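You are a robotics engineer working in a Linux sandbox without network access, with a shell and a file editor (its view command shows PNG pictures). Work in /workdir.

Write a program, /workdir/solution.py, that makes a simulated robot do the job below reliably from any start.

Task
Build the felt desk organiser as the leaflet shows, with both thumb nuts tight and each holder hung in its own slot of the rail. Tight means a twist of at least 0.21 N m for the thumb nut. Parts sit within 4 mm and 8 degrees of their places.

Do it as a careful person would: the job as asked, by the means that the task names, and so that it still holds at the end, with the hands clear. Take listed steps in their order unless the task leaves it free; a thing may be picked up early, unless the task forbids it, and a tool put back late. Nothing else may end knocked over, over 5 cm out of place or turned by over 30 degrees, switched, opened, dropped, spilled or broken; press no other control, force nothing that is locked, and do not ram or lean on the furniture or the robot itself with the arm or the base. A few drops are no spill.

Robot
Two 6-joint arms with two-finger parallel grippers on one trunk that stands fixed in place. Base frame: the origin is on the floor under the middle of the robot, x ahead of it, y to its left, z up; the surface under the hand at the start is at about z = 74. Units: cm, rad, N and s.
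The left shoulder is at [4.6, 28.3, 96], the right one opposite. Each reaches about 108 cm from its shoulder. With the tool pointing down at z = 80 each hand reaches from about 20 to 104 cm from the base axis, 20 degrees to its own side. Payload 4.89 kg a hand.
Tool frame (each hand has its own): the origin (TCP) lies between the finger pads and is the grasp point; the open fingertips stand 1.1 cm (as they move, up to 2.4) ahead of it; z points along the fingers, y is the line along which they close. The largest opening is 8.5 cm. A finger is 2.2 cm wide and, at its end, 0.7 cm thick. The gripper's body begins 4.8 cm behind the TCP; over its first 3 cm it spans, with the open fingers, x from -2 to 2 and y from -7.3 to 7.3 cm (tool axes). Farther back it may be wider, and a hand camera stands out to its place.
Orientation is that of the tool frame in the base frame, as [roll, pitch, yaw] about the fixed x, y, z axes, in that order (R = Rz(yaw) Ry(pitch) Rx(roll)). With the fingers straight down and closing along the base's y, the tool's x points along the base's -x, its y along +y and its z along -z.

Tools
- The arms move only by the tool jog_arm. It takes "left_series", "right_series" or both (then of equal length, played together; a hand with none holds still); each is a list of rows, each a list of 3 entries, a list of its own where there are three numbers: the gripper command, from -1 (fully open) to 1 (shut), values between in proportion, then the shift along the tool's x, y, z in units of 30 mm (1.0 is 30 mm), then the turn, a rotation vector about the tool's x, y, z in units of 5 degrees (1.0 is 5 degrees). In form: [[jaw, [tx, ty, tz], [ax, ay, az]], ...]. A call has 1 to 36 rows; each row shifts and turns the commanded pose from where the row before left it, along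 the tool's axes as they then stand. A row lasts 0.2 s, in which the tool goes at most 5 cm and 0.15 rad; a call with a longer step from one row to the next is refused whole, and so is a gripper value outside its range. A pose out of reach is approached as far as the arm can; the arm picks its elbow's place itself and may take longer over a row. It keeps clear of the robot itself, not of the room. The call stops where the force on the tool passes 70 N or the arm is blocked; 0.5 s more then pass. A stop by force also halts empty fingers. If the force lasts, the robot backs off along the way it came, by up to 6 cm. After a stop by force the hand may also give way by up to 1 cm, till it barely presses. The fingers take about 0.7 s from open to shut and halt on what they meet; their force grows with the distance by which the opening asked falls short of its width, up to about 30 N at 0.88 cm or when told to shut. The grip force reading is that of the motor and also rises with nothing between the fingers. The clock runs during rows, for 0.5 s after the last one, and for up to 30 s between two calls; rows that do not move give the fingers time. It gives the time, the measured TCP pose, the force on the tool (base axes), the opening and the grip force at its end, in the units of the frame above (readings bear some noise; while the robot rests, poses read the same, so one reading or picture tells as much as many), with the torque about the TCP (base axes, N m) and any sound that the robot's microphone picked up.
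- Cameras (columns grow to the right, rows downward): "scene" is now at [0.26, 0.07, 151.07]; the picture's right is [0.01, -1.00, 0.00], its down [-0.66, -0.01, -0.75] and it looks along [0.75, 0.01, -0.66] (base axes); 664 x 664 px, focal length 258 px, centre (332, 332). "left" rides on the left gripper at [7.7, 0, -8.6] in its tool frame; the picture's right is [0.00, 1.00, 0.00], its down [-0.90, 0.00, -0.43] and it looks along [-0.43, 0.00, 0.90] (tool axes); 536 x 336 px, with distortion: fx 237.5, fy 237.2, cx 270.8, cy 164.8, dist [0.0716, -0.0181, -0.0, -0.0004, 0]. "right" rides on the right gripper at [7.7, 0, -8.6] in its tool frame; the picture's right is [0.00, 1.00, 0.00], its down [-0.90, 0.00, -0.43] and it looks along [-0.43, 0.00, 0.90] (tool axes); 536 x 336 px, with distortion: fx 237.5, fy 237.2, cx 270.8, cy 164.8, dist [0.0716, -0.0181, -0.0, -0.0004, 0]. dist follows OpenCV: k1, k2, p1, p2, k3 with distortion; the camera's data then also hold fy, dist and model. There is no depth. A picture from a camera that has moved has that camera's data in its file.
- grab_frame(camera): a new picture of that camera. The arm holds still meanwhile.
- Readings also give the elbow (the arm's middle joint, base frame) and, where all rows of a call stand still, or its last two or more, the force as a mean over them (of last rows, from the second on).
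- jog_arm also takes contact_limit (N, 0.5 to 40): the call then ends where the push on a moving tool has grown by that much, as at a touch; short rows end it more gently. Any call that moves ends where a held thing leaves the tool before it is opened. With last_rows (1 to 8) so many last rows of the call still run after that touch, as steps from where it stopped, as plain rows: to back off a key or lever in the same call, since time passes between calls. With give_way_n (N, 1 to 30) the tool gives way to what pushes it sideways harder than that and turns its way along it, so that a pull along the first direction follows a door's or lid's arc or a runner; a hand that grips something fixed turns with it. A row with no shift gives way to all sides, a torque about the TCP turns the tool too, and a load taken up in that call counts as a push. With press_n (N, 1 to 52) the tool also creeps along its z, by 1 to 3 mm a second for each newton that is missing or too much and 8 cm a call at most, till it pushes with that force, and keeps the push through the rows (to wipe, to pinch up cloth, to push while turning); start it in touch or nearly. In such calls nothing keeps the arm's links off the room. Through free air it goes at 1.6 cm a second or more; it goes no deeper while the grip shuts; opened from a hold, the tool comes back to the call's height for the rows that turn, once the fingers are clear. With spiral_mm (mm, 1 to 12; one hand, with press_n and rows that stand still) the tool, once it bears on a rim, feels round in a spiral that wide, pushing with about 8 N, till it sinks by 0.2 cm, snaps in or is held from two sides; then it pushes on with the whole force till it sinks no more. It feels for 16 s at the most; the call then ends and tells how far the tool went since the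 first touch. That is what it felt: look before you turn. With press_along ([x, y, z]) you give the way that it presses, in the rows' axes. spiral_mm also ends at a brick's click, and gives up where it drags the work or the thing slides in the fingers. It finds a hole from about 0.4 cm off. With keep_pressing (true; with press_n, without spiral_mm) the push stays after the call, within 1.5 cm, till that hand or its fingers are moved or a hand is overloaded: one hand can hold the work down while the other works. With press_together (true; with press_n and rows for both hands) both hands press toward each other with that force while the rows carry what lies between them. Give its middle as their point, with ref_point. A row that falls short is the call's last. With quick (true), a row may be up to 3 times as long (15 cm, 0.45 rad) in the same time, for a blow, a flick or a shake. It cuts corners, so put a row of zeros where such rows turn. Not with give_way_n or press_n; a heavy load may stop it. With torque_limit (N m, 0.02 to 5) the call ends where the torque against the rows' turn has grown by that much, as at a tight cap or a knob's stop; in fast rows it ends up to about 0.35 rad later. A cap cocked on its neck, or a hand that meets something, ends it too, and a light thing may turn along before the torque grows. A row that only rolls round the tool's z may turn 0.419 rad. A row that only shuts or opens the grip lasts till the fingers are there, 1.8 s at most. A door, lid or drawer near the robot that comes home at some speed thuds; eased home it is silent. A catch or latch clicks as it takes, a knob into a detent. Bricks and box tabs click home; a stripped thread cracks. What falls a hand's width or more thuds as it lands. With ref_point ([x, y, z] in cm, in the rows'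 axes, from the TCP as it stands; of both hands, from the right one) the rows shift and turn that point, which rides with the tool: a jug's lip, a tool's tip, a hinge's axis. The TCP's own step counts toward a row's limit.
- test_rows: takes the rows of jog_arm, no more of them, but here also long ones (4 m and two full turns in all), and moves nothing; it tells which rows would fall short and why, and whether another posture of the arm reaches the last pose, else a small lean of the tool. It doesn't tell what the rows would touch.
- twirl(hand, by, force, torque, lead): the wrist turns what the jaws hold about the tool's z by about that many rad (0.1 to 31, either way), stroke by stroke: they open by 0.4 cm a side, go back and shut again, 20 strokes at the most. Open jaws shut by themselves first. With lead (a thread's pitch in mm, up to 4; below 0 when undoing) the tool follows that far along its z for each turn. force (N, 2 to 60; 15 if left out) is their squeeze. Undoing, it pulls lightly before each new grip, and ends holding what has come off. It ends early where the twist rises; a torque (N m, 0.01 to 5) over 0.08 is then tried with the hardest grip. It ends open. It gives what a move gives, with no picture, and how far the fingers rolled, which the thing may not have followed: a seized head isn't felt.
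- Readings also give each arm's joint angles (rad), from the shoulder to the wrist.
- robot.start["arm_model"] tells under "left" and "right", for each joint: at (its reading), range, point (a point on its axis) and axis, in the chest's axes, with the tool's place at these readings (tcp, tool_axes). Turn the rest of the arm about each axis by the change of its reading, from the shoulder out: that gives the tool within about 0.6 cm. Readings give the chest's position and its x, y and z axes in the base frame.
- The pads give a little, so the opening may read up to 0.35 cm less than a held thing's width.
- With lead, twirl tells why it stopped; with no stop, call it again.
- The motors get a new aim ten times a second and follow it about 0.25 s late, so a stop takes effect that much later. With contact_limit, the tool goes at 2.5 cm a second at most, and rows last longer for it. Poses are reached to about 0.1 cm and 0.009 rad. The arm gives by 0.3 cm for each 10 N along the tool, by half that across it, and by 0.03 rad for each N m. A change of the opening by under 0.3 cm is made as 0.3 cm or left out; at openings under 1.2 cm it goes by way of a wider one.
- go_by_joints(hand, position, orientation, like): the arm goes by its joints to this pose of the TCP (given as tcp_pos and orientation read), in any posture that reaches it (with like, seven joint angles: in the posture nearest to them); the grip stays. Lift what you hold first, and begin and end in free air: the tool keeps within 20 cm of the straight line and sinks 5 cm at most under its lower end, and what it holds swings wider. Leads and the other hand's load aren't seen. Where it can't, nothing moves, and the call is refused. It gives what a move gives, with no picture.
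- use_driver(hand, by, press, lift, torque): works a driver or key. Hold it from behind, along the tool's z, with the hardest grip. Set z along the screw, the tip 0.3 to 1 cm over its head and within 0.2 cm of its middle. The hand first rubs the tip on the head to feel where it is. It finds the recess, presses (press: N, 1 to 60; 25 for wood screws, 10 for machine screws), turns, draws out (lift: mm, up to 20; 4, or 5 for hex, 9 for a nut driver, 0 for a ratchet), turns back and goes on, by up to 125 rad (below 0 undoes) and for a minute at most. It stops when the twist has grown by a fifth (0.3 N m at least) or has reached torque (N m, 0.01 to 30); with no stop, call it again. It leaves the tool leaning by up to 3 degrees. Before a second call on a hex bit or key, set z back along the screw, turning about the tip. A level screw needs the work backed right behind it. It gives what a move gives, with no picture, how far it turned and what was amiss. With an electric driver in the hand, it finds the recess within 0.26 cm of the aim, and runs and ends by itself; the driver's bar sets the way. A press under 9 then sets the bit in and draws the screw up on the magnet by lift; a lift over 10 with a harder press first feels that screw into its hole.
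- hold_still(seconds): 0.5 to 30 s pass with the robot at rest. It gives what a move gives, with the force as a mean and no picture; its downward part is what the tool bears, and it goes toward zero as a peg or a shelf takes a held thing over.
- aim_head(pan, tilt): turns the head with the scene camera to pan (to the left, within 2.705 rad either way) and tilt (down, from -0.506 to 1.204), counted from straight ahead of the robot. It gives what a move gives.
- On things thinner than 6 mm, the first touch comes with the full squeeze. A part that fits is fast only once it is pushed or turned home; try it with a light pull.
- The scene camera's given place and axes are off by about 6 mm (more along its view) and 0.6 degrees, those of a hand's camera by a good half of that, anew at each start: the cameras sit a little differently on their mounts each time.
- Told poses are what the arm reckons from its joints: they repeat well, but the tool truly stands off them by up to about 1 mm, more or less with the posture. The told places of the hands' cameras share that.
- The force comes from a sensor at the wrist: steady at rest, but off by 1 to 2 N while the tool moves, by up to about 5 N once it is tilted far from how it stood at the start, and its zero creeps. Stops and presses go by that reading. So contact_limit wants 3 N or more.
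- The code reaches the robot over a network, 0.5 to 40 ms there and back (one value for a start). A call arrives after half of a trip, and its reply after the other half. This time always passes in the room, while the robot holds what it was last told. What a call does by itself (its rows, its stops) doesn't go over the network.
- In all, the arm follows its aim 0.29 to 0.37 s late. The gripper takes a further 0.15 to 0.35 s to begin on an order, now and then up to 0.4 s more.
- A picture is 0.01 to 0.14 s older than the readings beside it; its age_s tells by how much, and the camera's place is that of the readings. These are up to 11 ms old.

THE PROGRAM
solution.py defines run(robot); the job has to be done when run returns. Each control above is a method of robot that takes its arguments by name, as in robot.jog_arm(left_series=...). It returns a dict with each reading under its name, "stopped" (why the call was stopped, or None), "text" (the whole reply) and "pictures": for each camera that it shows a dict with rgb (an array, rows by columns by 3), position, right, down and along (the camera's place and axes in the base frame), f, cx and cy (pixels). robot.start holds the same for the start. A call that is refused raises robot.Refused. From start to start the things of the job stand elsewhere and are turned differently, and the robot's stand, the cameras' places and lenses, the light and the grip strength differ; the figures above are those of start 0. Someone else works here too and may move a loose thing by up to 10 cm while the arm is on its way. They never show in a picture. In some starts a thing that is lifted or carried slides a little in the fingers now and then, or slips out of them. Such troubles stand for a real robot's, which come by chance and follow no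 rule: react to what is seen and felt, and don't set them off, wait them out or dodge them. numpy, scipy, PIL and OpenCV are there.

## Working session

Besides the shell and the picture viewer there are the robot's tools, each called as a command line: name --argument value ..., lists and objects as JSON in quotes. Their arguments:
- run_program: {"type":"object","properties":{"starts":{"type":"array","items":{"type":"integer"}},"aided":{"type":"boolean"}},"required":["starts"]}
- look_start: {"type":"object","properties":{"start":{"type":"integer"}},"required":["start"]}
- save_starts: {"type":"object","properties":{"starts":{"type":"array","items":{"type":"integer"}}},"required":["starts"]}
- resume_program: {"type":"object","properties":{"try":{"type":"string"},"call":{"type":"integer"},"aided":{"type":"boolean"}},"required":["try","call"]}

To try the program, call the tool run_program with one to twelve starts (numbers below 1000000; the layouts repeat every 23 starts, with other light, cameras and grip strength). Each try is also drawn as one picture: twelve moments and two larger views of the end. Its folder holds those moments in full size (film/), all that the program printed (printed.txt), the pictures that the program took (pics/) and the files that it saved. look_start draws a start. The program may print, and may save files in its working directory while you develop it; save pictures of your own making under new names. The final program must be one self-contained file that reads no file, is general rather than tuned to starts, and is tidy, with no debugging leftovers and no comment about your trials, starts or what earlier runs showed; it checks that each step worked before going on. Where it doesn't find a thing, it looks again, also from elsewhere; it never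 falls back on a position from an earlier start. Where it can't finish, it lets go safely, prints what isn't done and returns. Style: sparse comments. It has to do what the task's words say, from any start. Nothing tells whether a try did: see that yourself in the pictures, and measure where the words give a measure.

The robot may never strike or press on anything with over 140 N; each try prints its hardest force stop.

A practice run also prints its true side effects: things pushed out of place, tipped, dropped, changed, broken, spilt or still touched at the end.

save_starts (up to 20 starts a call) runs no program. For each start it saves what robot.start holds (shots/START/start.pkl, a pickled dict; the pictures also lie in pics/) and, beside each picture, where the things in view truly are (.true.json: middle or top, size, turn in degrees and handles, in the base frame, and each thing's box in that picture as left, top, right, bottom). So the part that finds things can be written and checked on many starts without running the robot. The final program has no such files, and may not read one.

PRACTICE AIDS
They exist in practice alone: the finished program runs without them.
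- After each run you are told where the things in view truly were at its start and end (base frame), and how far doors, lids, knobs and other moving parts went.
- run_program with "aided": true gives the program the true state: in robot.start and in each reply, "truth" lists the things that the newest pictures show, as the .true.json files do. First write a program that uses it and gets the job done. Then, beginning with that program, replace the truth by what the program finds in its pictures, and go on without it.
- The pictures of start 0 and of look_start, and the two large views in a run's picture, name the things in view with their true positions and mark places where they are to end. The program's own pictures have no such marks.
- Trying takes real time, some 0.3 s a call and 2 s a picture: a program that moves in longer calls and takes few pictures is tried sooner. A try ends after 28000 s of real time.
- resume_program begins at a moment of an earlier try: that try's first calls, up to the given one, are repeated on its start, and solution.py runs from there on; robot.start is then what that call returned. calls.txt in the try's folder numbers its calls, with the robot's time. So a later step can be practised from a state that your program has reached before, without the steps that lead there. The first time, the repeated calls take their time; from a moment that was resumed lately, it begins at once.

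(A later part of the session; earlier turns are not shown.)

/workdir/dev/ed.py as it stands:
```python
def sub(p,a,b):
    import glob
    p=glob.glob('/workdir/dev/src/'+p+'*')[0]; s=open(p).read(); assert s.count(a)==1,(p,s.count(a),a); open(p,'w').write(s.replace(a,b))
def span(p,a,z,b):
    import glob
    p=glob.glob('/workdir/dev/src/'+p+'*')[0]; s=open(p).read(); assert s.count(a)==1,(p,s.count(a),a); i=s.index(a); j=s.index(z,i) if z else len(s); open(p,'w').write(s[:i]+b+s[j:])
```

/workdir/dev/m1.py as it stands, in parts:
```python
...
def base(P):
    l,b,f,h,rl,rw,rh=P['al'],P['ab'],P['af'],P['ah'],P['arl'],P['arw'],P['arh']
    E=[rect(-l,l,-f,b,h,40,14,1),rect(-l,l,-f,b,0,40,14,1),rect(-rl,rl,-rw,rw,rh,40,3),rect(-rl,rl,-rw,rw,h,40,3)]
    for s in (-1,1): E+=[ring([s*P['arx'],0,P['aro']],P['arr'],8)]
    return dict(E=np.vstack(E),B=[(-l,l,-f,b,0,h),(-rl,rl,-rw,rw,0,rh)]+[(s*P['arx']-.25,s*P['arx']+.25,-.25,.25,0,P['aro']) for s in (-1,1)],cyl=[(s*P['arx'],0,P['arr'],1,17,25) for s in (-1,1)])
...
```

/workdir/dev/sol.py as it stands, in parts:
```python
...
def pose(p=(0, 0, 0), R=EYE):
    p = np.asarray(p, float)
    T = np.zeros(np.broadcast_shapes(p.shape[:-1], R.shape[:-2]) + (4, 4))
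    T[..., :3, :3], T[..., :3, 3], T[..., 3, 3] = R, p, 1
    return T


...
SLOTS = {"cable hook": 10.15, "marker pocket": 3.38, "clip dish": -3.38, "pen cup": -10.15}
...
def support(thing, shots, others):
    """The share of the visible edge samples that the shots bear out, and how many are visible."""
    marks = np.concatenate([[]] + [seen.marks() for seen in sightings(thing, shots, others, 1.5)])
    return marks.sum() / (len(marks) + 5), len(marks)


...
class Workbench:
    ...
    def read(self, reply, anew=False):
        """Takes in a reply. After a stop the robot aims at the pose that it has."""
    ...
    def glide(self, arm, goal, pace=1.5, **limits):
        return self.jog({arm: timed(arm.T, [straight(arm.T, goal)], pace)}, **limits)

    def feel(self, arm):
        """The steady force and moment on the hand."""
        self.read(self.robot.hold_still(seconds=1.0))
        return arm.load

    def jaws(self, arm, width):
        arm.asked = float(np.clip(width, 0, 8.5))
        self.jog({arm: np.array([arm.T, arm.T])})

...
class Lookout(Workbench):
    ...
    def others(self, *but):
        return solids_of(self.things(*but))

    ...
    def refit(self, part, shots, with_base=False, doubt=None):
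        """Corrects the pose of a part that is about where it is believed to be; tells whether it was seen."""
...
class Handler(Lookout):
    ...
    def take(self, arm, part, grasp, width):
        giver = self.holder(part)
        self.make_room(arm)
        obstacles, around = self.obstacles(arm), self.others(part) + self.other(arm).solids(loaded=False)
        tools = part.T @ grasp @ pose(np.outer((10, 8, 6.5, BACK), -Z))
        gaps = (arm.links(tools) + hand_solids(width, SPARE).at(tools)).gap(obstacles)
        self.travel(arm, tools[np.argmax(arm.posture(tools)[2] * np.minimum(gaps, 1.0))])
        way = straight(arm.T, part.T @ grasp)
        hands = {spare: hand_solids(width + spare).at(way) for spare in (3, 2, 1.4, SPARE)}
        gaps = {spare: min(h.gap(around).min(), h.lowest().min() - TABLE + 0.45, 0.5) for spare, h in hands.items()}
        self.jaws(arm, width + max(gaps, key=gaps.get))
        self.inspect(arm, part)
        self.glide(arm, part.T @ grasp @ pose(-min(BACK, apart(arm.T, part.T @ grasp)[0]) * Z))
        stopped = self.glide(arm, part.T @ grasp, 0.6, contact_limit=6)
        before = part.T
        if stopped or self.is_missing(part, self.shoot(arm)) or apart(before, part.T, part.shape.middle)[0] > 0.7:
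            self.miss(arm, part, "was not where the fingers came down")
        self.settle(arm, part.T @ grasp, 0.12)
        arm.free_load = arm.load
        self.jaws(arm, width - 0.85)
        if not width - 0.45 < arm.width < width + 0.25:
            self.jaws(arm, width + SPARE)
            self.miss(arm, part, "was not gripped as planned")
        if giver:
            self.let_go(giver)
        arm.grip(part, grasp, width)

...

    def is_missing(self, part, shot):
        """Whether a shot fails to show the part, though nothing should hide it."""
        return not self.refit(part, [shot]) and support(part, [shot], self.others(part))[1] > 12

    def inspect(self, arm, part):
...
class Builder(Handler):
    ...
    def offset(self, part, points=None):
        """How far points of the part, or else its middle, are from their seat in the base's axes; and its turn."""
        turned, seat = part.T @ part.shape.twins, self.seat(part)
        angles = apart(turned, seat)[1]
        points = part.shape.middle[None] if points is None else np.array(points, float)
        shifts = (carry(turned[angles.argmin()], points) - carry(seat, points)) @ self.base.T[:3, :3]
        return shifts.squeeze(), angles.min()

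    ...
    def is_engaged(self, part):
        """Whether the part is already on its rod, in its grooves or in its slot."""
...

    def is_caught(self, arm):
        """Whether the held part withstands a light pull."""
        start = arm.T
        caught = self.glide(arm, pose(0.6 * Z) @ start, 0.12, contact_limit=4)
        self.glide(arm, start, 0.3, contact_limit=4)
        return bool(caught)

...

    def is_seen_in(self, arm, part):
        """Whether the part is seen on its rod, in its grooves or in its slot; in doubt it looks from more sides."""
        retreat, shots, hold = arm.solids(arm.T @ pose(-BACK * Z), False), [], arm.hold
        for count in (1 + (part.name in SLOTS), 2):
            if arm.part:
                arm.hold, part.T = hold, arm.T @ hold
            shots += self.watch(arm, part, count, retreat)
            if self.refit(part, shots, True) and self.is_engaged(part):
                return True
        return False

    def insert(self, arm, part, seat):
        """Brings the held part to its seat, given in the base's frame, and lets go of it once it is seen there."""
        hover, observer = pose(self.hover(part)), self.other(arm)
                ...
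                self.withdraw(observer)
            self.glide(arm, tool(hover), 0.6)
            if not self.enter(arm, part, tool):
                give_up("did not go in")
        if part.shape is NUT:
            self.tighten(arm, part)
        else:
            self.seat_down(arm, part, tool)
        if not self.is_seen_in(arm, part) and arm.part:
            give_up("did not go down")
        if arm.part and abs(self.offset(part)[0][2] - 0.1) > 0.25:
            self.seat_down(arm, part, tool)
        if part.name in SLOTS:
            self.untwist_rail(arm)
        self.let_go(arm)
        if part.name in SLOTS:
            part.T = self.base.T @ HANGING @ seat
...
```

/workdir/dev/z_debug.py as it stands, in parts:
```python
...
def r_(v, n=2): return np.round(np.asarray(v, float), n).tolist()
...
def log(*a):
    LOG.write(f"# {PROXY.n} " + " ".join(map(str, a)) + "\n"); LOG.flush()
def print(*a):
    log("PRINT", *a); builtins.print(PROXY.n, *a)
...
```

```bash
cd /workdir; cat dev/z_debug.py; cat dev/dbg.sh dev/build.sh
```

```text
# ---- development only ----
import re, pickle, traceback, time, builtins
RESUME = None
LIMIT = 1500
LOG = open("log.txt", "w") if __name__ != "sol" else None
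TN={'organiser base':('base',(0,-1.85,9.05)),'wide felt panel':('wide panel',(0,0,3.6)),'narrow felt panel':('narrow panel',(0,0,2.5)),'slotted rail':('rail',(0,-.38,1.2)),'top bar':('top bar',(0,0,.5)),
 'pen cup':('pen cup',(0,-1.7,3.75)),'clip dish':('clip dish',(0,-1.6,1.6)),'marker pocket':('marker pocket',(0,-1.02,2.75)),'cable hook':('cable hook',(0,-1.3,2.5)),'grooved post':('post',(.4,0,7.65)),'thumb nut':('nut',(0,0,.8))}
def r_(v, n=2): return np.round(np.asarray(v, float), n).tolist()
class Proxy:
    def __init__(s, robot): s.r, s.n, s.start, s.Refused, s.truth, s.clock = robot, 0, robot.start, robot.Refused, None, 0
    def __getattr__(s, name):
        def call(**k):
            if s.n > LIMIT: raise RuntimeError("call limit")
            o = getattr(s.r, name)(**k)
            if name == "test_rows":
                s.n += 1
                if "fall short" in o["text"]: LOG.write(f"  {s.n} TEST " + re.sub(r"(\d+, )+", "..", o["text"])[:200] + "\n")
                return o
            s.text = o["text"]; s.n += 1; s.clock = o.get("clock", s.clock)
            if name == "grab_frame": s.truth = o.get("truth"); return o
            who = [f.name for f in traceback.extract_stack()[:-1] if f.name not in ("jog", "call", "persist", "build", "run", "w", "advance", "mount", "<module>", "glide", "_run_code")][-2:]
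            hs = [h for h in ("left", "right") if h + "_series" in k or k.get("hand") == h or name == "hold_still" and o[h + "_opening"] < 8]
            LOG.write(f"  {s.n} t{s.clock:.0f} {'/'.join(who)} " + " ".join(f"{h[0]} p{r_(o[h+'_tcp_pos'])} F{r_(o[h+'_ft_force'],1)} M{r_(o[h+'_moment'])} w{o[h+'_opening']}" for h in hs)
                      + (f" STOP {o['stopped']}" if o["stopped"] else "") + (f" HEARD {o['heard']}" if o.get("heard") else "") + "\n"); LOG.flush()
            if name == "twirl": LOG.write("TWIRL " + " | ".join(l for l in o["text"].split("\n") if not l.startswith(("left_", "right_", "chest", "head"))) + "\n")
            return o
        return call
def log(*a):
    LOG.write(f"# {PROXY.n} " + " ".join(map(str, a)) + "\n"); LOG.flush()
def print(*a):
    log("PRINT", *a); builtins.print(PROXY.n, *a)
def vs_truth(part):
    out = ""
    key = part.name.split()[-1] if part.shape in (POST, NUT) else part.name
    c = [(t, place(part.T, TN[t["name"]][1]) - t["centre"]) for t in PROXY.truth or [] if TN.get(t["name"], [0])[0] == key]
    if c:
        t, e = min(c, key=lambda x: norm(x[1]))
        out = f" err{r_(e)} yaw{np.degrees(np.arctan2(part.T[1,0],part.T[0,0])):.1f}/{t['yaw']} tilt{np.degrees(np.arccos(min(1,part.T[2,2]))):.1f}/{t['tilt']}"
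    return out
def overlay(shots, things, others, centre, name, size):
    ims = []
    for shot in shots[-6:]:
        half = int(np.clip(size * 237 / norm(shot.eye - centre), 40, 170)); sc = 200 / half
        o = shot.project(np.array([centre], float))[0][0].round() - half
        im = cv2.warpAffine((255 * (shot.image / 255) ** .7).astype("uint8"), np.array([[sc, 0, -o[0] * sc], [0, sc, -o[1] * sc]], float), (400, 400), flags=cv2.INTER_CUBIC)
        for t in things:
            for f in sightings(t, [shot], others + solids_of([x for x in things if x is not t]), 1.5):
                for q, off, g in zip((f.uv - o) * sc, f.offset, f.strength):
                    cv2.circle(im, (int(q[0] * 16), int(q[1] * 16)), 16, (0, 255, 0) if g > 6 and abs(off) < .8 else (255, 0, 255), -1, cv2.LINE_AA, 4)
        ims.append(im[::-1, ::-1] if shot.R[2, 1] > 0 else im)
    if ims: cv2.imwrite(f"ov_{PROXY.n:04d}_{name.replace(' ', '_')}.jpg", np.hstack(ims)[:, :, ::-1])
def state(s):
    return dict(n=PROXY.n, parts={n: (p.T, p.lost) for n, p in s.parts.items()}, mounted=[p.name for p in s.base.mounted], table=s.table, bare=None if s.bare is None else s.bare.astype("f2"), site=s.site, tight=[p.name for p in s.tight],
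                fixtures=[(t.name, t.T, [tuple(np.c_[t.shape.corners.min(0), t.shape.corners.max(0)].ravel())]) for t in s.fixtures],
                arms=[(a.camera.error, a.camera.wood, a.asked, a.part and a.part.name, a.hold, a.span, a.T, a.width) for a in s.arms])
def record(s, kind, part, shots, **more):
    for h in shots:
        if not hasattr(h, "png"): h.png = cv2.imencode(".png", h.image.astype("uint8"))[1]
    pickle.dump(dict(state(s), part=part.name, truth=PROXY.truth, shots=[(h.told, h.png, h.focal, h.centre, h.lens, h.camera is s.right.camera, h.wood, h.arms.T, h.arms.size) for h in shots], **more), open(f"{kind}_{PROXY.n:04d}.pkl", "wb"))
SEEN, _track = [], track
def track(*a):
    r = _track(*a); SEEN.append(r[1]); return r
class Debug(Builder):
    def is_caught(s, arm):
        r = super().is_caught(arm); log("caught", r, r_(s.offset(arm.part)[0])); return r
    def refit(s, part, shots, with_base=False, doubt=None):
        T0, B0 = part.T, s.base.T
        record(s, "refit", part, shots, with_base=with_base, doubt=doubt)
        SEEN.clear()
        v = super().refit(part, shots, with_base, doubt)
        extra = f" base moved {r_(s.base.T[:3,3]-B0[:3,3])} {apart(B0,s.base.T)[1]:.2f}deg{vs_truth(s.base)} off {r_(s.offset(part)[0])} {s.offset(part)[1]:.1f}" if with_base else ""
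        log(f"refit {part.name} n{len(shots)} seen {r_(SEEN)} moved {r_(part.centre()-place(T0,part.shape.middle))} {apart(T0,part.T)[1]:.1f}deg{vs_truth(part)}{extra}")
        overlay(shots, [part] + [s.base] * with_base, s.others(part, *[s.base] * with_base), part.centre(), part.name, part.shape.radius + 3)
        return v
    def jog(s, paths, **k):
        r = super().jog(paths, **k)
        if r == "it fell short":
            for a, p in paths.items(): log("SHORT", a.name, r_(p[-1][:3, 3]), r_(a.T[:3, 3]), r_(a.posture(p[-1])[:2]), "")
        return r
    def confirm(s, part, leaning=False):
        T0 = part.T
        ok = super().confirm(part, leaning)
        record(s, "confirm", part, part.shots[:8], leaning=leaning, T0=T0)
        log(f"confirm {part.name} {ok:.2f} leaning {leaning} at {r_(part.centre(),1)} merit {merit(part, part.shots[:2], s.others(part)):.2f}{vs_truth(part)}")
        overlay(part.shots[:2], [part], s.others(part), part.centre(), "c_" + part.name, part.shape.radius + 3)
        return ok
    def advance(s, plan):
        if plan.step:
            arm, g, act, _ = plan.step; T = plan.part.T @ plan.grasps.T[g]
            log(f"plan {plan.part.name} {arm.name} {act} cost {plan.cost:.1f} tool z{r_(T[:3,2])} x{r_(T[:3,0])} at {r_(plan.grasps.T[g][:3,3],1)}")
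        return super().advance(plan)
    def survey(s):
        if RESUME:
            st = pickle.load(open(RESUME, "rb")); PROXY.n = 0
            for n, (T, lost) in st["parts"].items(): s.parts[n].T, s.parts[n].lost = T, lost
            s.base.mounted = [s.parts[n] for n in st["mounted"]]; s.tight = {s.parts[n] for n in st.get("tight", ["first nut", "second nut"])}
            s.fixtures = [Thing(n, {"leaflet": LEAFLET, "peg holder": PEG_HOLDER, "slotted holder": SLOTTED_HOLDER}.get(n) or fixture_shape(b), T) for n, T, b in st["fixtures"]]
            s.table, s.bare, s.site = st["table"], st["bare"], st["site"]
            for a, (e, w, asked, part, hold, span, *_) in zip(s.arms, st["arms"]):
                a.camera.error, a.camera.wood, a.asked, a.part, a.hold, a.span = e, w, asked, s.parts.get(part), hold, span
            return
        super().survey()
        log("survey", [(t.name, r_(t.centre(), 0)) for t in s.fixtures], [r_(a.camera.error, 3) for a in s.arms])
        for p in s.parts.values(): log(f"  {p.name} {r_(p.centre(),1)} merit {merit(p, p.shots, s.others(p)):.2f}{vs_truth(p)}")
    def prepare(s):
        return True if s.base.mounted else super().prepare()
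    def persist(s, step, *needed):
        def w():
            pickle.dump(state(s), open(f"st_{PROXY.n:04d}.pkl", "wb"))
            return step()
        return super().persist(w, *needed)
_Builder, _run = Builder, run
def run(robot):
    global PROXY, Builder
    PROXY, Builder = Proxy(robot), Debug
    t0, c0 = time.time(), time.process_time()
    try: _run(PROXY)
    except Exception: log(traceback.format_exc()); builtins.print(traceback.format_exc()[-900:])
    builtins.print(f"calls {PROXY.n} clock {PROXY.clock:.0f} wall {time.time()-t0:.0f} cpu {time.process_time()-c0:.0f} MB {__import__('resource').getrusage(0).ru_maxrss//1024}")
_te = Debug.tell_ends
def _tell(s, post):
    T0 = post.T; SEEN.clear(); _te(s, post); log("tell_ends", len(post.shots), r_(SEEN), "flipped" if T0[:3,2] @ post.T[:3,2] < 0 else "kept", vs_truth(post))
    record(s, "ends", post, post.shots[:2], T0=T0)
    for z in (0, 15.3): overlay(post.shots[:2], [post], s.others(post), place(post.T, z * Z), f"ends{z:.0f}", 3)
Debug.tell_ends = _tell
#!/bin/sh
# dbg.sh [state.pkl] : development build into solution.py
sh /workdir/dev/build.sh; cat /workdir/dev/sol.py /workdir/dev/z_debug.py > /workdir/solution.py
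[ -n "$1" ] && sed -i "s|^RESUME = None|RESUME = '/workdir/runs/$1'|" /workdir/solution.py
python -m py_compile /workdir/solution.py
#!/bin/sh
cat /workdir/dev/src/[a-y]_*.py > /workdir/dev/sol.py
```

```bash
cd /workdir/dev; cp -r src src_1930; python - <<'E'
from ed import *
sub('f_','''        self.jaws(arm, width - 0.85)
        if not width - 0.45 < arm.width < width + 0.25:
''','''        self.jaws(arm, width - 0.85)
        if arm.width > width + 0.25:
            self.feel(arm)
        if not width - 0.45 < arm.width <= width + 0.25:
''')
sub('f_','''    def is_missing(self, part, shot):
        """Whether a shot fails to show the part, though nothing should hide it."""
        return not self.refit(part, [shot]) and support(part, [shot], self.others(part))[1] > 12
''','''    def is_hidden(self, part, shots):
        return support(part, shots, self.others(part))[1] <= 12

    def is_missing(self, part, shot):
        """Whether a shot fails to show the part, though nothing should hide it."""
        return not self.refit(part, [shot]) and not self.is_hidden(part, [shot])
''')
sub('g_','''    def is_caught(self, arm):
        """Whether the held part withstands a light pull."""
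        start = arm.T
        caught = self.glide(arm, pose(0.6 * Z) @ start, 0.12, contact_limit=4)
''','''    def is_caught(self, arm, way=Z):
        """Whether the held part withstands a light pull."""
        start = arm.T
        caught = self.glide(arm, pose(0.6 * way) @ start, 0.12, contact_limit=4)
''')
sub('g_','''    def is_seen_in(self, arm, part):
        """Whether the part is seen on its rod, in its grooves or in its slot; in doubt it looks from more sides."""
''','''    def is_in(self, arm, part):
        """Whether the part is seen on its rod, in its grooves or in its slot. A hidden holder is tried with a pull."""
''')
sub('g_','''            if self.refit(part, shots, True) and self.is_engaged(part):
                return True
        return False

    def insert''','''            if self.refit(part, shots, True) and self.is_engaged(part):
                return True
        return (part.name in SLOTS and self.is_engaged(part) and self.is_hidden(part, shots)
                and self.is_caught(arm, -self.base.T[:3, 1]))

    def insert''')
sub('g_','if not self.is_seen_in(arm, part) and arm.part:','if not self.is_in(arm, part) and arm.part:')
s=open('z_debug.py').read()
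s=s.replace('''    def is_caught(s, arm):
        r = super().is_caught(arm); log("caught", r, r_(s.offset(arm.part)[0])); return r
''','''    def is_caught(s, arm, way=Z):
        r = super().is_caught(arm, way); log("caught", r, r_(s.offset(arm.part)[0])); return r
    def is_in(s, arm, part):
        r = super().is_in(arm, part)
        if FORCE_PULL and r and part.name in SLOTS: log("PULL", part.name, s.is_caught(arm, -s.base.T[:3, 1]))
        return r
''').replace('LIMIT = 1500','LIMIT = 1500\nFORCE_PULL = True')
open('z_debug.py','w').write(s)
E
cd ..; sh dev/dbg.sh; awk 'length>120' dev/sol.py | head; grep -n "is_seen_in" dev/*.py dev/src/* | head
python - <<'E'
for s in range(114,140): print(s, s%23, end=' | ')
E
```

```text
114 22 | 115 0 | 116 1 | 117 2 | 118 3 | 119 4 | 120 5 | 121 6 | 122 7 | 123 8 | 124 9 | 125 10 | 126 11 | 127 12 | 128 13 | 129 14 | 130 15 | 131 16 | 132 17 | 133 18 | 134 19 | 135 20 | 136 21 | 137 22 | 138 0 | 139 1 | 
```

run_program --starts '[116,123,124,127,129,130,131,132,134,136]' --aided true

```text
start 116: the program ran to its end; ended at 1430 s after 628 calls; force stops 0; side effects: none; picture: runs/036_start116/film.png
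truly, at the start (base frame, cm): organiser base middle [92.2, -5.6, 83.0], turned 106.0 degrees; grooved post middle [91.6, -33.7, 83.4], turned -99.0 degrees; grooved post middle [90.5, -40.1, 83.4], turned -99.0 degrees; wide felt panel middle [85.4, 29.7, 78.4], turned 3.0 degrees; narrow felt panel middle [85.7, 25.2, 77.3], turned 3.0 degrees; slotted rail middle [86.0, 20.3, 76.0], turned 3.0 degrees; top bar middle [87.0, 15.3, 74.5], turned 0.0 degrees; pen cup middle [79.4, -35.2, 77.7], turned 104.0 degrees; clip dish middle [70.7, -3.0, 75.6], turned -39.0 degrees; marker pocket middle [78.3, -6.2, 76.7], turned -162.0 degrees; cable hook middle [77.0, -19.2, 76.5], turned 72.0 degrees; thumb nut middle [72.7, -41.3, 74.8], turned -24.0 degrees; thumb nut middle [77.2, -27.3, 74.8], turned -47.0 degrees; slotted holder middle [85.7, 25.2, 75.1], turned -87.0 degrees
truly, at the end (base frame, cm): organiser base middle [74.8, -5.6, 83.0], turned 91.0 degrees; grooved post middle [72.9, 9.6, 82.5], turned -90.0 degrees; grooved post middle [73.1, -20.7, 82.5], turned 91.0 degrees; wide felt panel middle [73.0, -5.6, 79.0], turned -90.0 degrees; narrow felt panel middle [73.1, -5.6, 87.4], turned 90.0 degrees; slotted rail middle [73.4, -5.5, 83.7], turned 90.0 degrees; top bar middle [73.0, -5.5, 90.7], turned -89.0 degrees; pen cup middle [75.9, -15.7, 81.3], turned 90.0 degrees; clip dish middle [76.0, -8.8, 83.4], turned 90.0 degrees; marker pocket middle [75.2, -2.2, 82.3], turned 90.0 degrees; cable hook middle [75.5, 4.6, 82.5], turned 90.0 degrees; thumb nut middle [73.2, -21.1, 92.0], turned 83.0 degrees; thumb nut middle [72.9, 9.9, 92.0], turned -173.0 degrees
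628 The organiser is built.
calls 628 clock 1430 wall 2148 cpu 117 MB 305

start 123: the program ran to its end; ended at 1442 s after 654 calls; force stops 0; side effects: none; picture: runs/036_start123/film.png
truly, at the start (base frame, cm): organiser base middle [95.2, -0.1, 83.0], turned -91.0 degrees; grooved post middle [87.8, -22.7, 83.4], turned -89.0 degrees; grooved post middle [88.0, -29.2, 83.4], turned -89.0 degrees; wide felt panel middle [79.3, 36.5, 78.4], turned -4.0 degrees; narrow felt panel middle [78.9, 32.1, 77.3], turned -4.0 degrees; slotted rail middle [78.6, 27.2, 76.0], turned -4.0 degrees; top bar middle [81.3, 21.8, 74.5], turned -1.0 degrees; pen cup middle [75.9, -3.4, 77.7], turned 63.0 degrees; clip dish middle [68.8, -18.1, 75.6], turned -89.0 degrees; marker pocket middle [78.1, -11.1, 76.7], turned 11.0 degrees; cable hook middle [82.2, 5.4, 76.5], turned 57.0 degrees; thumb nut middle [80.0, -23.6, 74.8], turned 94.0 degrees; thumb nut middle [76.4, -36.4, 74.8], turned -14.0 degrees; peg holder middle [87.9, -25.8, 76.0], turned -89.0 degrees; spear finial middle [70.5, -64.5, 75.5], turned 180.0 degrees; slotted holder middle [78.9, 32.1, 75.1], turned -94.0 degrees
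truly, at the end (base frame, cm): organiser base middle [77.7, -0.1, 83.0], turned -84.0 degrees; grooved post middle [81.2, -14.9, 82.5], turned 96.0 degrees; grooved post middle [77.8, 15.2, 82.5], turned -84.0 degrees; wide felt panel middle [79.5, 0.2, 79.0], turned 96.0 degrees; narrow felt panel middle [79.5, 0.1, 87.5], turned -84.0 degrees; slotted rail middle [79.1, 0.1, 83.8], turned -84.0 degrees; top bar middle [79.5, 0.2, 90.7], turned 96.0 degrees; pen cup middle [75.6, 9.9, 81.3], turned -84.0 degrees; clip dish middle [76.2, 3.2, 83.5], turned -84.0 degrees; marker pocket middle [77.7, -3.4, 82.4], turned -84.0 degrees; cable hook middle [78.1, -10.1, 82.6], turned -84.0 degrees; thumb nut middle [77.8, 15.5, 92.0], turned 23.0 degrees; thumb nut middle [81.2, -15.3, 92.0], turned -157.0 degrees
458 the cable hook was not where the fingers came down
654 The organiser is built.
calls 654 clock 1442 wall 2099 cpu 120 MB 305

start 124: the program ran to its end; ended at 1416 s after 633 calls; force stops 0; side effects: none; picture: runs/036_start124/film.png
truly, at the start (base frame, cm): organiser base middle [86.9, -6.1, 83.0], turned 76.0 degrees; grooved post middle [96.0, -34.5, 83.4], turned -69.0 degrees; grooved post middle [98.4, -40.5, 83.4], turned -69.0 degrees; wide felt panel middle [83.0, 30.2, 78.4], turned 4.0 degrees; narrow felt panel middle [83.3, 25.7, 77.3], turned 4.0 degrees; slotted rail middle [83.7, 20.8, 76.0], turned 4.0 degrees; top bar middle [87.1, 14.6, 74.5], turned 0.0 degrees; pen cup middle [100.9, -22.5, 77.7], turned -5.0 degrees; clip dish middle [70.4, -10.1, 75.6], turned 81.0 degrees; marker pocket middle [71.3, 3.9, 76.7], turned 3.0 degrees; cable hook middle [70.6, -29.2, 76.5], turned 71.0 degrees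; thumb nut middle [76.1, -42.7, 74.8], turned -51.0 degrees; thumb nut middle [81.2, -32.7, 74.8], turned -144.0 degrees; slotted holder middle [83.3, 25.7, 75.1], turned -86.0 degrees
truly, at the end (base frame, cm): organiser base middle [74.2, -8.0, 83.0], turned 88.0 degrees; grooved post middle [72.0, -22.9, 82.5], turned 89.0 degrees; grooved post middle [72.9, 7.2, 82.5], turned -92.0 degrees; wide felt panel middle [72.4, -7.8, 79.0], turned 88.0 degrees; narrow felt panel middle [72.4, -7.8, 87.4], turned 88.0 degrees; slotted rail middle [72.8, -7.8, 83.6], turned 88.0 degrees; top bar middle [72.4, -7.8, 90.7], turned -92.0 degrees; pen cup middle [75.0, -18.1, 81.2], turned 88.0 degrees; clip dish middle [75.2, -11.2, 83.4], turned 88.0 degrees; marker pocket middle [74.7, -4.6, 82.3], turned 88.0 degrees; cable hook middle [75.3, 2.2, 82.5], turned 88.0 degrees; thumb nut middle [72.0, -23.4, 92.0], turned 153.0 degrees; thumb nut middle [72.9, 7.6, 92.0], turned 129.0 degrees
552 the clip dish is not to be seen in its place
633 The organiser is built.
calls 633 clock 1416 wall 2057 cpu 122 MB 307

start 127: the program ran to its end; ended at 1410 s after 666 calls; force stops 0; side effects: none; picture: runs/036_start127/film.png
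truly, at the start (base frame, cm): organiser base middle [88.7, 7.7, 83.0], turned -88.0 degrees; grooved post middle [74.9, -4.3, 83.4], turned -95.0 degrees; grooved post middle [74.4, -10.8, 83.4], turned -95.0 degrees; wide felt panel middle [82.6, 46.7, 78.4], turned 4.0 degrees; narrow felt panel middle [83.0, 42.2, 77.3], turned 4.0 degrees; slotted rail middle [83.3, 37.3, 76.0], turned 4.0 degrees; top bar middle [65.7, 13.3, 74.5], turned 90.0 degrees; pen cup middle [73.5, 5.0, 77.7], turned -19.0 degrees; clip dish middle [77.8, 23.0, 75.6], turned 12.0 degrees; marker pocket middle [73.5, 12.8, 76.7], turned 93.0 degrees; cable hook middle [69.3, -17.5, 76.5], turned 6.0 degrees; thumb nut middle [102.2, -13.2, 74.8], turned 62.0 degrees; thumb nut middle [93.3, -19.8, 74.8], turned -124.0 degrees; peg holder middle [74.6, -7.4, 76.0], turned -95.0 degrees; slotted holder middle [83.0, 42.2, 75.1], turned -86.0 degrees
truly, at the end (base frame, cm): organiser base middle [84.9, 7.6, 83.0], turned -92.0 degrees; grooved post middle [87.4, 22.6, 82.5], turned -92.0 degrees; grooved post middle [86.1, -7.5, 82.5], turned 86.0 degrees; wide felt panel middle [86.8, 7.5, 79.0], turned 88.0 degrees; narrow felt panel middle [86.7, 7.5, 87.3], turned 88.0 degrees; slotted rail middle [86.4, 7.6, 83.6], turned -92.0 degrees; top bar middle [86.7, 7.6, 90.7], turned 88.0 degrees; pen cup middle [84.3, 17.8, 81.2], turned -92.0 degrees; clip dish middle [84.0, 11.0, 83.4], turned -92.0 degrees; marker pocket middle [84.4, 4.3, 82.2], turned -92.0 degrees; cable hook middle [83.8, -2.5, 82.5], turned -92.0 degrees; thumb nut middle [87.4, 23.0, 92.0], turned 15.0 degrees; thumb nut middle [86.1, -7.9, 92.0], turned -167.0 degrees; spear finial middle [70.5, -54.5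, 75.5], turned 180.0 degrees
268 the narrow panel is not yet in its place
298 the top bar slipped out of the left hand
344 the top bar did not go in
666 The organiser is built.
calls 666 clock 1410 wall 2030 cpu 104 MB 304

start 129: the program ran to its end; ended at 1620 s after 749 calls; force stops 0; side effects: none; picture: runs/036_start129/film.png
truly, at the start (base frame, cm): organiser base middle [90.6, -2.4, 83.0], turned -93.0 degrees; grooved post middle [86.3, -27.4, 83.4], turned -104.0 degrees; grooved post middle [84.8, -33.7, 83.4], turned -104.0 degrees; wide felt panel middle [81.1, 35.0, 78.4], turned 1.0 degrees; narrow felt panel middle [81.2, 30.5, 77.3], turned 1.0 degrees; slotted rail middle [81.3, 25.6, 76.0], turned 1.0 degrees; top bar middle [80.0, 21.1, 74.5], turned 1.0 degrees; pen cup middle [72.7, 13.2, 77.7], turned 140.0 degrees; clip dish middle [79.5, 1.5, 75.6], turned 90.0 degrees; marker pocket middle [71.8, -25.3, 76.7], turned 6.0 degrees; cable hook middle [72.2, -6.0, 76.5], turned -108.0 degrees; thumb nut middle [96.3, -26.5, 74.8], turned -81.0 degrees; thumb nut middle [76.9, -34.0, 74.8], turned -87.0 degrees; slotted holder middle [81.2, 30.5, 75.1], turned -89.0 degrees
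truly, at the end (base frame, cm): organiser base middle [75.9, -2.6, 83.0], turned -88.0 degrees; grooved post middle [78.2, -17.6, 82.5], turned 92.0 degrees; grooved post middle [77.1, 12.6, 82.5], turned -87.0 degrees; wide felt panel middle [77.7, -2.6, 79.0], turned 92.0 degrees; narrow felt panel middle [77.6, -2.6, 87.3], turned 92.0 degrees; slotted rail middle [77.3, -2.5, 83.6], turned -88.0 degrees; top bar middle [77.7, -2.5, 90.7], turned 92.0 degrees; pen cup middle [74.4, 7.4, 81.2], turned -88.0 degrees; clip dish middle [74.6, 0.6, 83.4], turned -88.0 degrees; marker pocket middle [75.6, -6.1, 82.3], turned -88.0 degrees; cable hook middle [75.5, -12.9, 82.5], turned -88.0 degrees; thumb nut middle [77.1, 13.0, 92.0], turned 4.0 degrees; thumb nut middle [78.2, -18.0, 92.0], turned -84.0 degrees
49 the pen cup was not where the fingers came down
170 the first post slipped out of the right hand
453 the top bar did not go in
749 The organiser is built.
calls 749 clock 1620 wall 2287 cpu 131 MB 306

start 130: the program ran to its end; ended at 1328 s after 602 calls; force stops 0; side effects: none; picture: runs/036_start130/film.png
truly, at the start (base frame, cm): organiser base middle [88.2, -6.2, 83.0], turned -86.0 degrees; grooved post middle [94.3, -27.9, 83.4], turned -92.0 degrees; grooved post middle [94.0, -34.4, 83.4], turned -92.0 degrees; wide felt panel middle [89.1, 31.6, 78.4], turned 0.0 degrees; narrow felt panel middle [89.0, 27.1, 77.3], turned 0.0 degrees; slotted rail middle [89.0, 22.2, 76.0], turned 0.0 degrees; top bar middle [90.1, 14.8, 74.5], turned 1.0 degrees; pen cup middle [72.6, -40.4, 77.7], turned 90.0 degrees; clip dish middle [71.7, -2.0, 75.6], turned -161.0 degrees; marker pocket middle [74.3, -27.2, 76.7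], turned 76.0 degrees; cable hook middle [100.9, -17.0, 76.5], turned -52.0 degrees; thumb nut middle [81.8, -35.0, 74.8], turned -13.0 degrees; thumb nut middle [74.4, -18.6, 74.8], turned 118.0 degrees; peg holder middle [94.2, -31.0, 76.0], turned -92.0 degrees; slotted holder middle [89.0, 27.1, 75.1], turned -90.0 degrees
truly, at the end (base frame, cm): organiser base middle [73.2, -6.2, 83.0], turned -90.0 degrees; grooved post middle [75.0, 9.0, 82.5], turned -89.0 degrees; grooved post middle [75.0, -21.2, 82.5], turned 90.0 degrees; wide felt panel middle [75.0, -6.0, 79.0], turned -90.0 degrees; narrow felt panel middle [75.0, -6.2, 87.4], turned 90.0 degrees; slotted rail middle [74.6, -6.1, 83.6], turned -90.0 degrees; top bar middle [75.0, -6.2, 90.7], turned -90.0 degrees; pen cup middle [72.2, 4.0, 81.2], turned -90.0 degrees; clip dish middle [72.1, -2.6, 83.4], turned -90.0 degrees; marker pocket middle [72.8, -9.5, 82.3], turned -90.0 degrees; cable hook middle [72.5, -16.4, 82.5], turned -90.0 degrees; thumb nut middle [75.0, 9.3, 92.0], turned 124.0 degrees; thumb nut middle [75.0, -21.7, 92.0], turned -68.0 degrees
602 The organiser is built.
calls 602 clock 1328 wall 1924 cpu 112 MB 308

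start 131: the program ran to its end; ended at 1435 s after 626 calls; force stops 0; side effects: none; picture: runs/036_start131/film.png
truly, at the start (base frame, cm): organiser base middle [85.7, -10.0, 83.0], turned 92.0 degrees; grooved post middle [86.4, -35.2, 83.4], turned -57.0 degrees; grooved post middle [90.0, -40.6, 83.4], turned -57.0 degrees; wide felt panel middle [85.9, 25.4, 78.4], turned 3.0 degrees; narrow felt panel middle [86.1, 20.9, 77.3], turned 3.0 degrees; slotted rail middle [86.4, 16.0, 76.0], turned 3.0 degrees; top bar middle [82.0, 10.3, 74.5], turned 0.0 degrees; pen cup middle [73.5, -42.1, 77.7], turned 61.0 degrees; clip dish middle [73.1, -12.2, 75.6], turned 91.0 degrees; marker pocket middle [70.0, -1.6, 76.7], turned 19.0 degrees; cable hook middle [72.2, -21.5, 76.5], turned -49.0 degrees; thumb nut middle [82.1, -53.6, 74.8], turned 150.0 degrees; thumb nut middle [66.0, -23.9, 74.8], turned 180.0 degrees; slotted holder middle [86.1, 20.9, 75.1], turned -87.0 degrees
truly, at the end (base frame, cm): organiser base middle [73.1, -12.0, 83.0], turned 95.0 degrees; grooved post middle [72.7, -27.3, 82.5], turned 95.0 degrees; grooved post middle [69.9, 2.9, 82.5], turned -85.0 degrees; wide felt panel middle [71.2, -12.1, 79.0], turned 95.0 degrees; narrow felt panel middle [71.3, -12.1, 87.4], turned -85.0 degrees; slotted rail middle [71.7, -12.1, 83.7], turned 95.0 degrees; top bar middle [71.3, -12.2, 90.7], turned -85.0 degrees; pen cup middle [75.0, -22.0, 81.2], turned 95.0 degrees; clip dish middle [74.5, -15.3, 83.4], turned 95.0 degrees; marker pocket middle [73.2, -8.5, 82.3], turned 95.0 degrees; cable hook middle [72.9, -1.8, 82.5], turned 95.0 degrees; thumb nut middle [69.9, 3.3, 92.0], turned 130.0 degrees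; thumb nut middle [72.7, -27.6, 92.0], turned 33.0 degrees
514 the clip dish was not where the fingers came down
626 The organiser is built.
calls 626 clock 1435 wall 2079 cpu 112 MB 305

start 132: the program ran to its end; ended at 1428 s after 638 calls; force stops 0; side effects: none; picture: runs/036_start132/film.png
truly, at the start (base frame, cm): organiser base middle [87.7, -11.0, 83.0], turned -90.0 degrees; grooved post middle [85.7, -39.1, 83.4], turned -77.0 degrees; grooved post middle [87.1, -45.5, 83.4], turned -77.0 degrees; wide felt panel middle [84.8, 26.2, 78.4], turned -4.0 degrees; narrow felt panel middle [84.5, 21.7, 77.3], turned -4.0 degrees; slotted rail middle [84.1, 16.9, 76.0], turned -4.0 degrees; top bar middle [84.7, 11.3, 74.5], turned 3.0 degrees; pen cup middle [71.0, -19.9, 77.7], turned 52.0 degrees; clip dish middle [68.5, -5.2, 75.6], turned 106.0 degrees; marker pocket middle [98.4, -3.7, 76.7], turned -25.0 degrees; cable hook middle [78.8, -0.4, 76.5], turned -102.0 degrees; thumb nut middle [102.9, -48.5, 74.8], turned -42.0 degrees; thumb nut middle [70.5, -28.6, 74.8], turned -17.0 degrees; peg holder middle [86.4, -42.1, 76.0], turned -77.0 degrees; slotted holder middle [84.5, 21.7, 75.1], turned -94.0 degrees
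truly, at the end (base frame, cm): organiser base middle [70.3, -10.9, 83.0], turned -90.0 degrees; grooved post middle [72.1, 4.1, 82.5], turned -89.0 degrees; grooved post middle [72.2, -26.1, 82.5], turned 90.0 degrees; wide felt panel middle [72.2, -11.1, 79.0], turned 90.0 degrees; narrow felt panel middle [72.1, -11.0, 87.4], turned 90.0 degrees; slotted rail middle [71.7, -10.9, 83.6], turned -90.0 degrees; top bar middle [72.1, -11.0, 90.7], turned 90.0 degrees; pen cup middle [69.3, -0.7, 81.2], turned -90.0 degrees; clip dish middle [69.2, -7.4, 83.4], turned -90.0 degrees; marker pocket middle [69.9, -14.3, 82.3], turned -90.0 degrees; cable hook middle [69.6, -21.0, 82.5], turned -90.0 degrees; thumb nut middle [72.2, -26.4, 92.0], turned -158.0 degrees; thumb nut middle [72.1, 4.6, 92.0], turned 49.0 degrees
638 The organiser is built.
calls 638 clock 1428 wall 2181 cpu 120 MB 304

start 134: the program ran to its end; ended at 1435 s after 624 calls; force stops 0; side effects: none; picture: runs/036_start134/film.png
truly, at the start (base frame, cm): organiser base middle [93.9, -10.8, 83.0], turned -90.0 degrees; grooved post middle [94.0, -35.7, 83.4], turned -66.0 degrees; grooved post middle [96.6, -41.6, 83.4], turned -66.0 degrees; wide felt panel middle [77.2, 26.1, 78.4], turned 9.0 degrees; narrow felt panel middle [78.0, 21.6, 77.3], turned 9.0 degrees; slotted rail middle [78.8, 16.8, 76.0], turned 9.0 degrees; top bar middle [82.8, 9.9, 74.5], turned 1.0 degrees; pen cup middle [83.5, -54.8, 77.7], turned -34.0 degrees; clip dish middle [68.3, -25.1, 75.6], turned 75.0 degrees; marker pocket middle [70.1, -5.2, 76.7], turned 122.0 degrees; cable hook middle [72.2, -14.4, 76.5], turned -126.0 degrees; thumb nut middle [68.2, -35.8, 74.8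], turned -58.0 degrees; thumb nut middle [65.5, -11.8, 74.8], turned 109.0 degrees; slotted holder middle [78.0, 21.6, 75.1], turned -81.0 degrees
truly, at the end (base frame, cm): organiser base middle [69.6, -12.8, 83.0], turned -90.0 degrees; grooved post middle [71.3, -27.8, 82.5], turned 89.0 degrees; grooved post middle [71.4, 2.3, 82.5], turned -91.0 degrees; wide felt panel middle [71.4, -12.8, 79.0], turned 90.0 degrees; narrow felt panel middle [71.3, -12.7, 87.3], turned 90.0 degrees; slotted rail middle [71.0, -12.8, 83.6], turned -90.0 degrees; top bar middle [71.4, -12.7, 90.7], turned 90.0 degrees; pen cup middle [68.5, -2.7, 81.2], turned -90.0 degrees; clip dish middle [68.5, -9.3, 83.3], turned -90.0 degrees; marker pocket middle [69.1, -16.1, 82.2], turned -90.0 degrees; cable hook middle [68.8, -23.0, 82.5], turned -90.0 degrees; thumb nut middle [71.4, 2.7, 92.0], turned -159.0 degrees; thumb nut middle [71.3, -28.3, 92.0], turned 77.0 degrees
624 The organiser is built.
calls 624 clock 1435 wall 2169 cpu 137 MB 306

start 136: the program ran to its end; ended at 1410 s after 629 calls; force stops 0; side effects: none; picture: runs/036_start136/film.png
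truly, at the start (base frame, cm): organiser base middle [94.0, -7.3, 83.0], turned -73.0 degrees; grooved post middle [75.6, -30.7, 83.4], turned -82.0 degrees; grooved post middle [76.5, -37.1, 83.4], turned -82.0 degrees; wide felt panel middle [85.8, 29.1, 78.4], turned -2.0 degrees; narrow felt panel middle [85.7, 24.6, 77.3], turned -2.0 degrees; slotted rail middle [76.8, 32.5, 75.2], turned 2.0 degrees; top bar middle [82.0, 15.3, 74.5], turned 0.0 degrees; pen cup middle [76.2, -21.4, 77.7], turned 116.0 degrees; clip dish middle [68.2, 5.4, 75.6], turned 26.0 degrees; marker pocket middle [77.4, -1.7, 76.7], turned 135.0 degrees; cable hook middle [93.0, -41.1, 76.5], turned -82.0 degrees; thumb nut middle [69.0, -21.5, 74.8], turned -42.0 degrees; thumb nut middle [79.2, -11.4, 74.8], turned -171.0 degrees; peg holder middle [76.0, -33.7, 76.0], turned -82.0 degrees; slotted holder middle [85.7, 24.6, 75.1], turned -92.0 degrees
truly, at the end (base frame, cm): organiser base middle [74.2, -7.2, 83.0], turned -77.0 degrees; grooved post middle [79.2, -21.5, 82.5], turned 102.0 degrees; grooved post middle [72.6, 7.9, 82.5], turned -78.0 degrees; wide felt panel middle [76.0, -6.7, 79.0], turned -77.0 degrees; narrow felt panel middle [75.9, -6.8, 87.4], turned -77.0 degrees; slotted rail middle [75.5, -6.8, 83.6], turned -77.0 degrees; top bar middle [76.0, -6.8, 90.7], turned 102.0 degrees; pen cup middle [70.9, 2.5, 81.2], turned -77.0 degrees; clip dish middle [72.4, -4.1, 83.4], turned -77.0 degrees; marker pocket middle [74.5, -10.6, 82.3], turned -77.0 degrees; cable hook middle [75.7, -17.4, 82.5], turned -77.0 degrees; thumb nut middle [79.4, -21.9, 92.0], turned -24.0 degrees; thumb nut middle [72.6, 8.3, 92.0], turned 114.0 degrees; peg holder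 middle [76.0, -33.7, 76.0], turned -82.0 degrees
629 The organiser is built.
calls 629 clock 1410 wall 2069 cpu 108 MB 306
```

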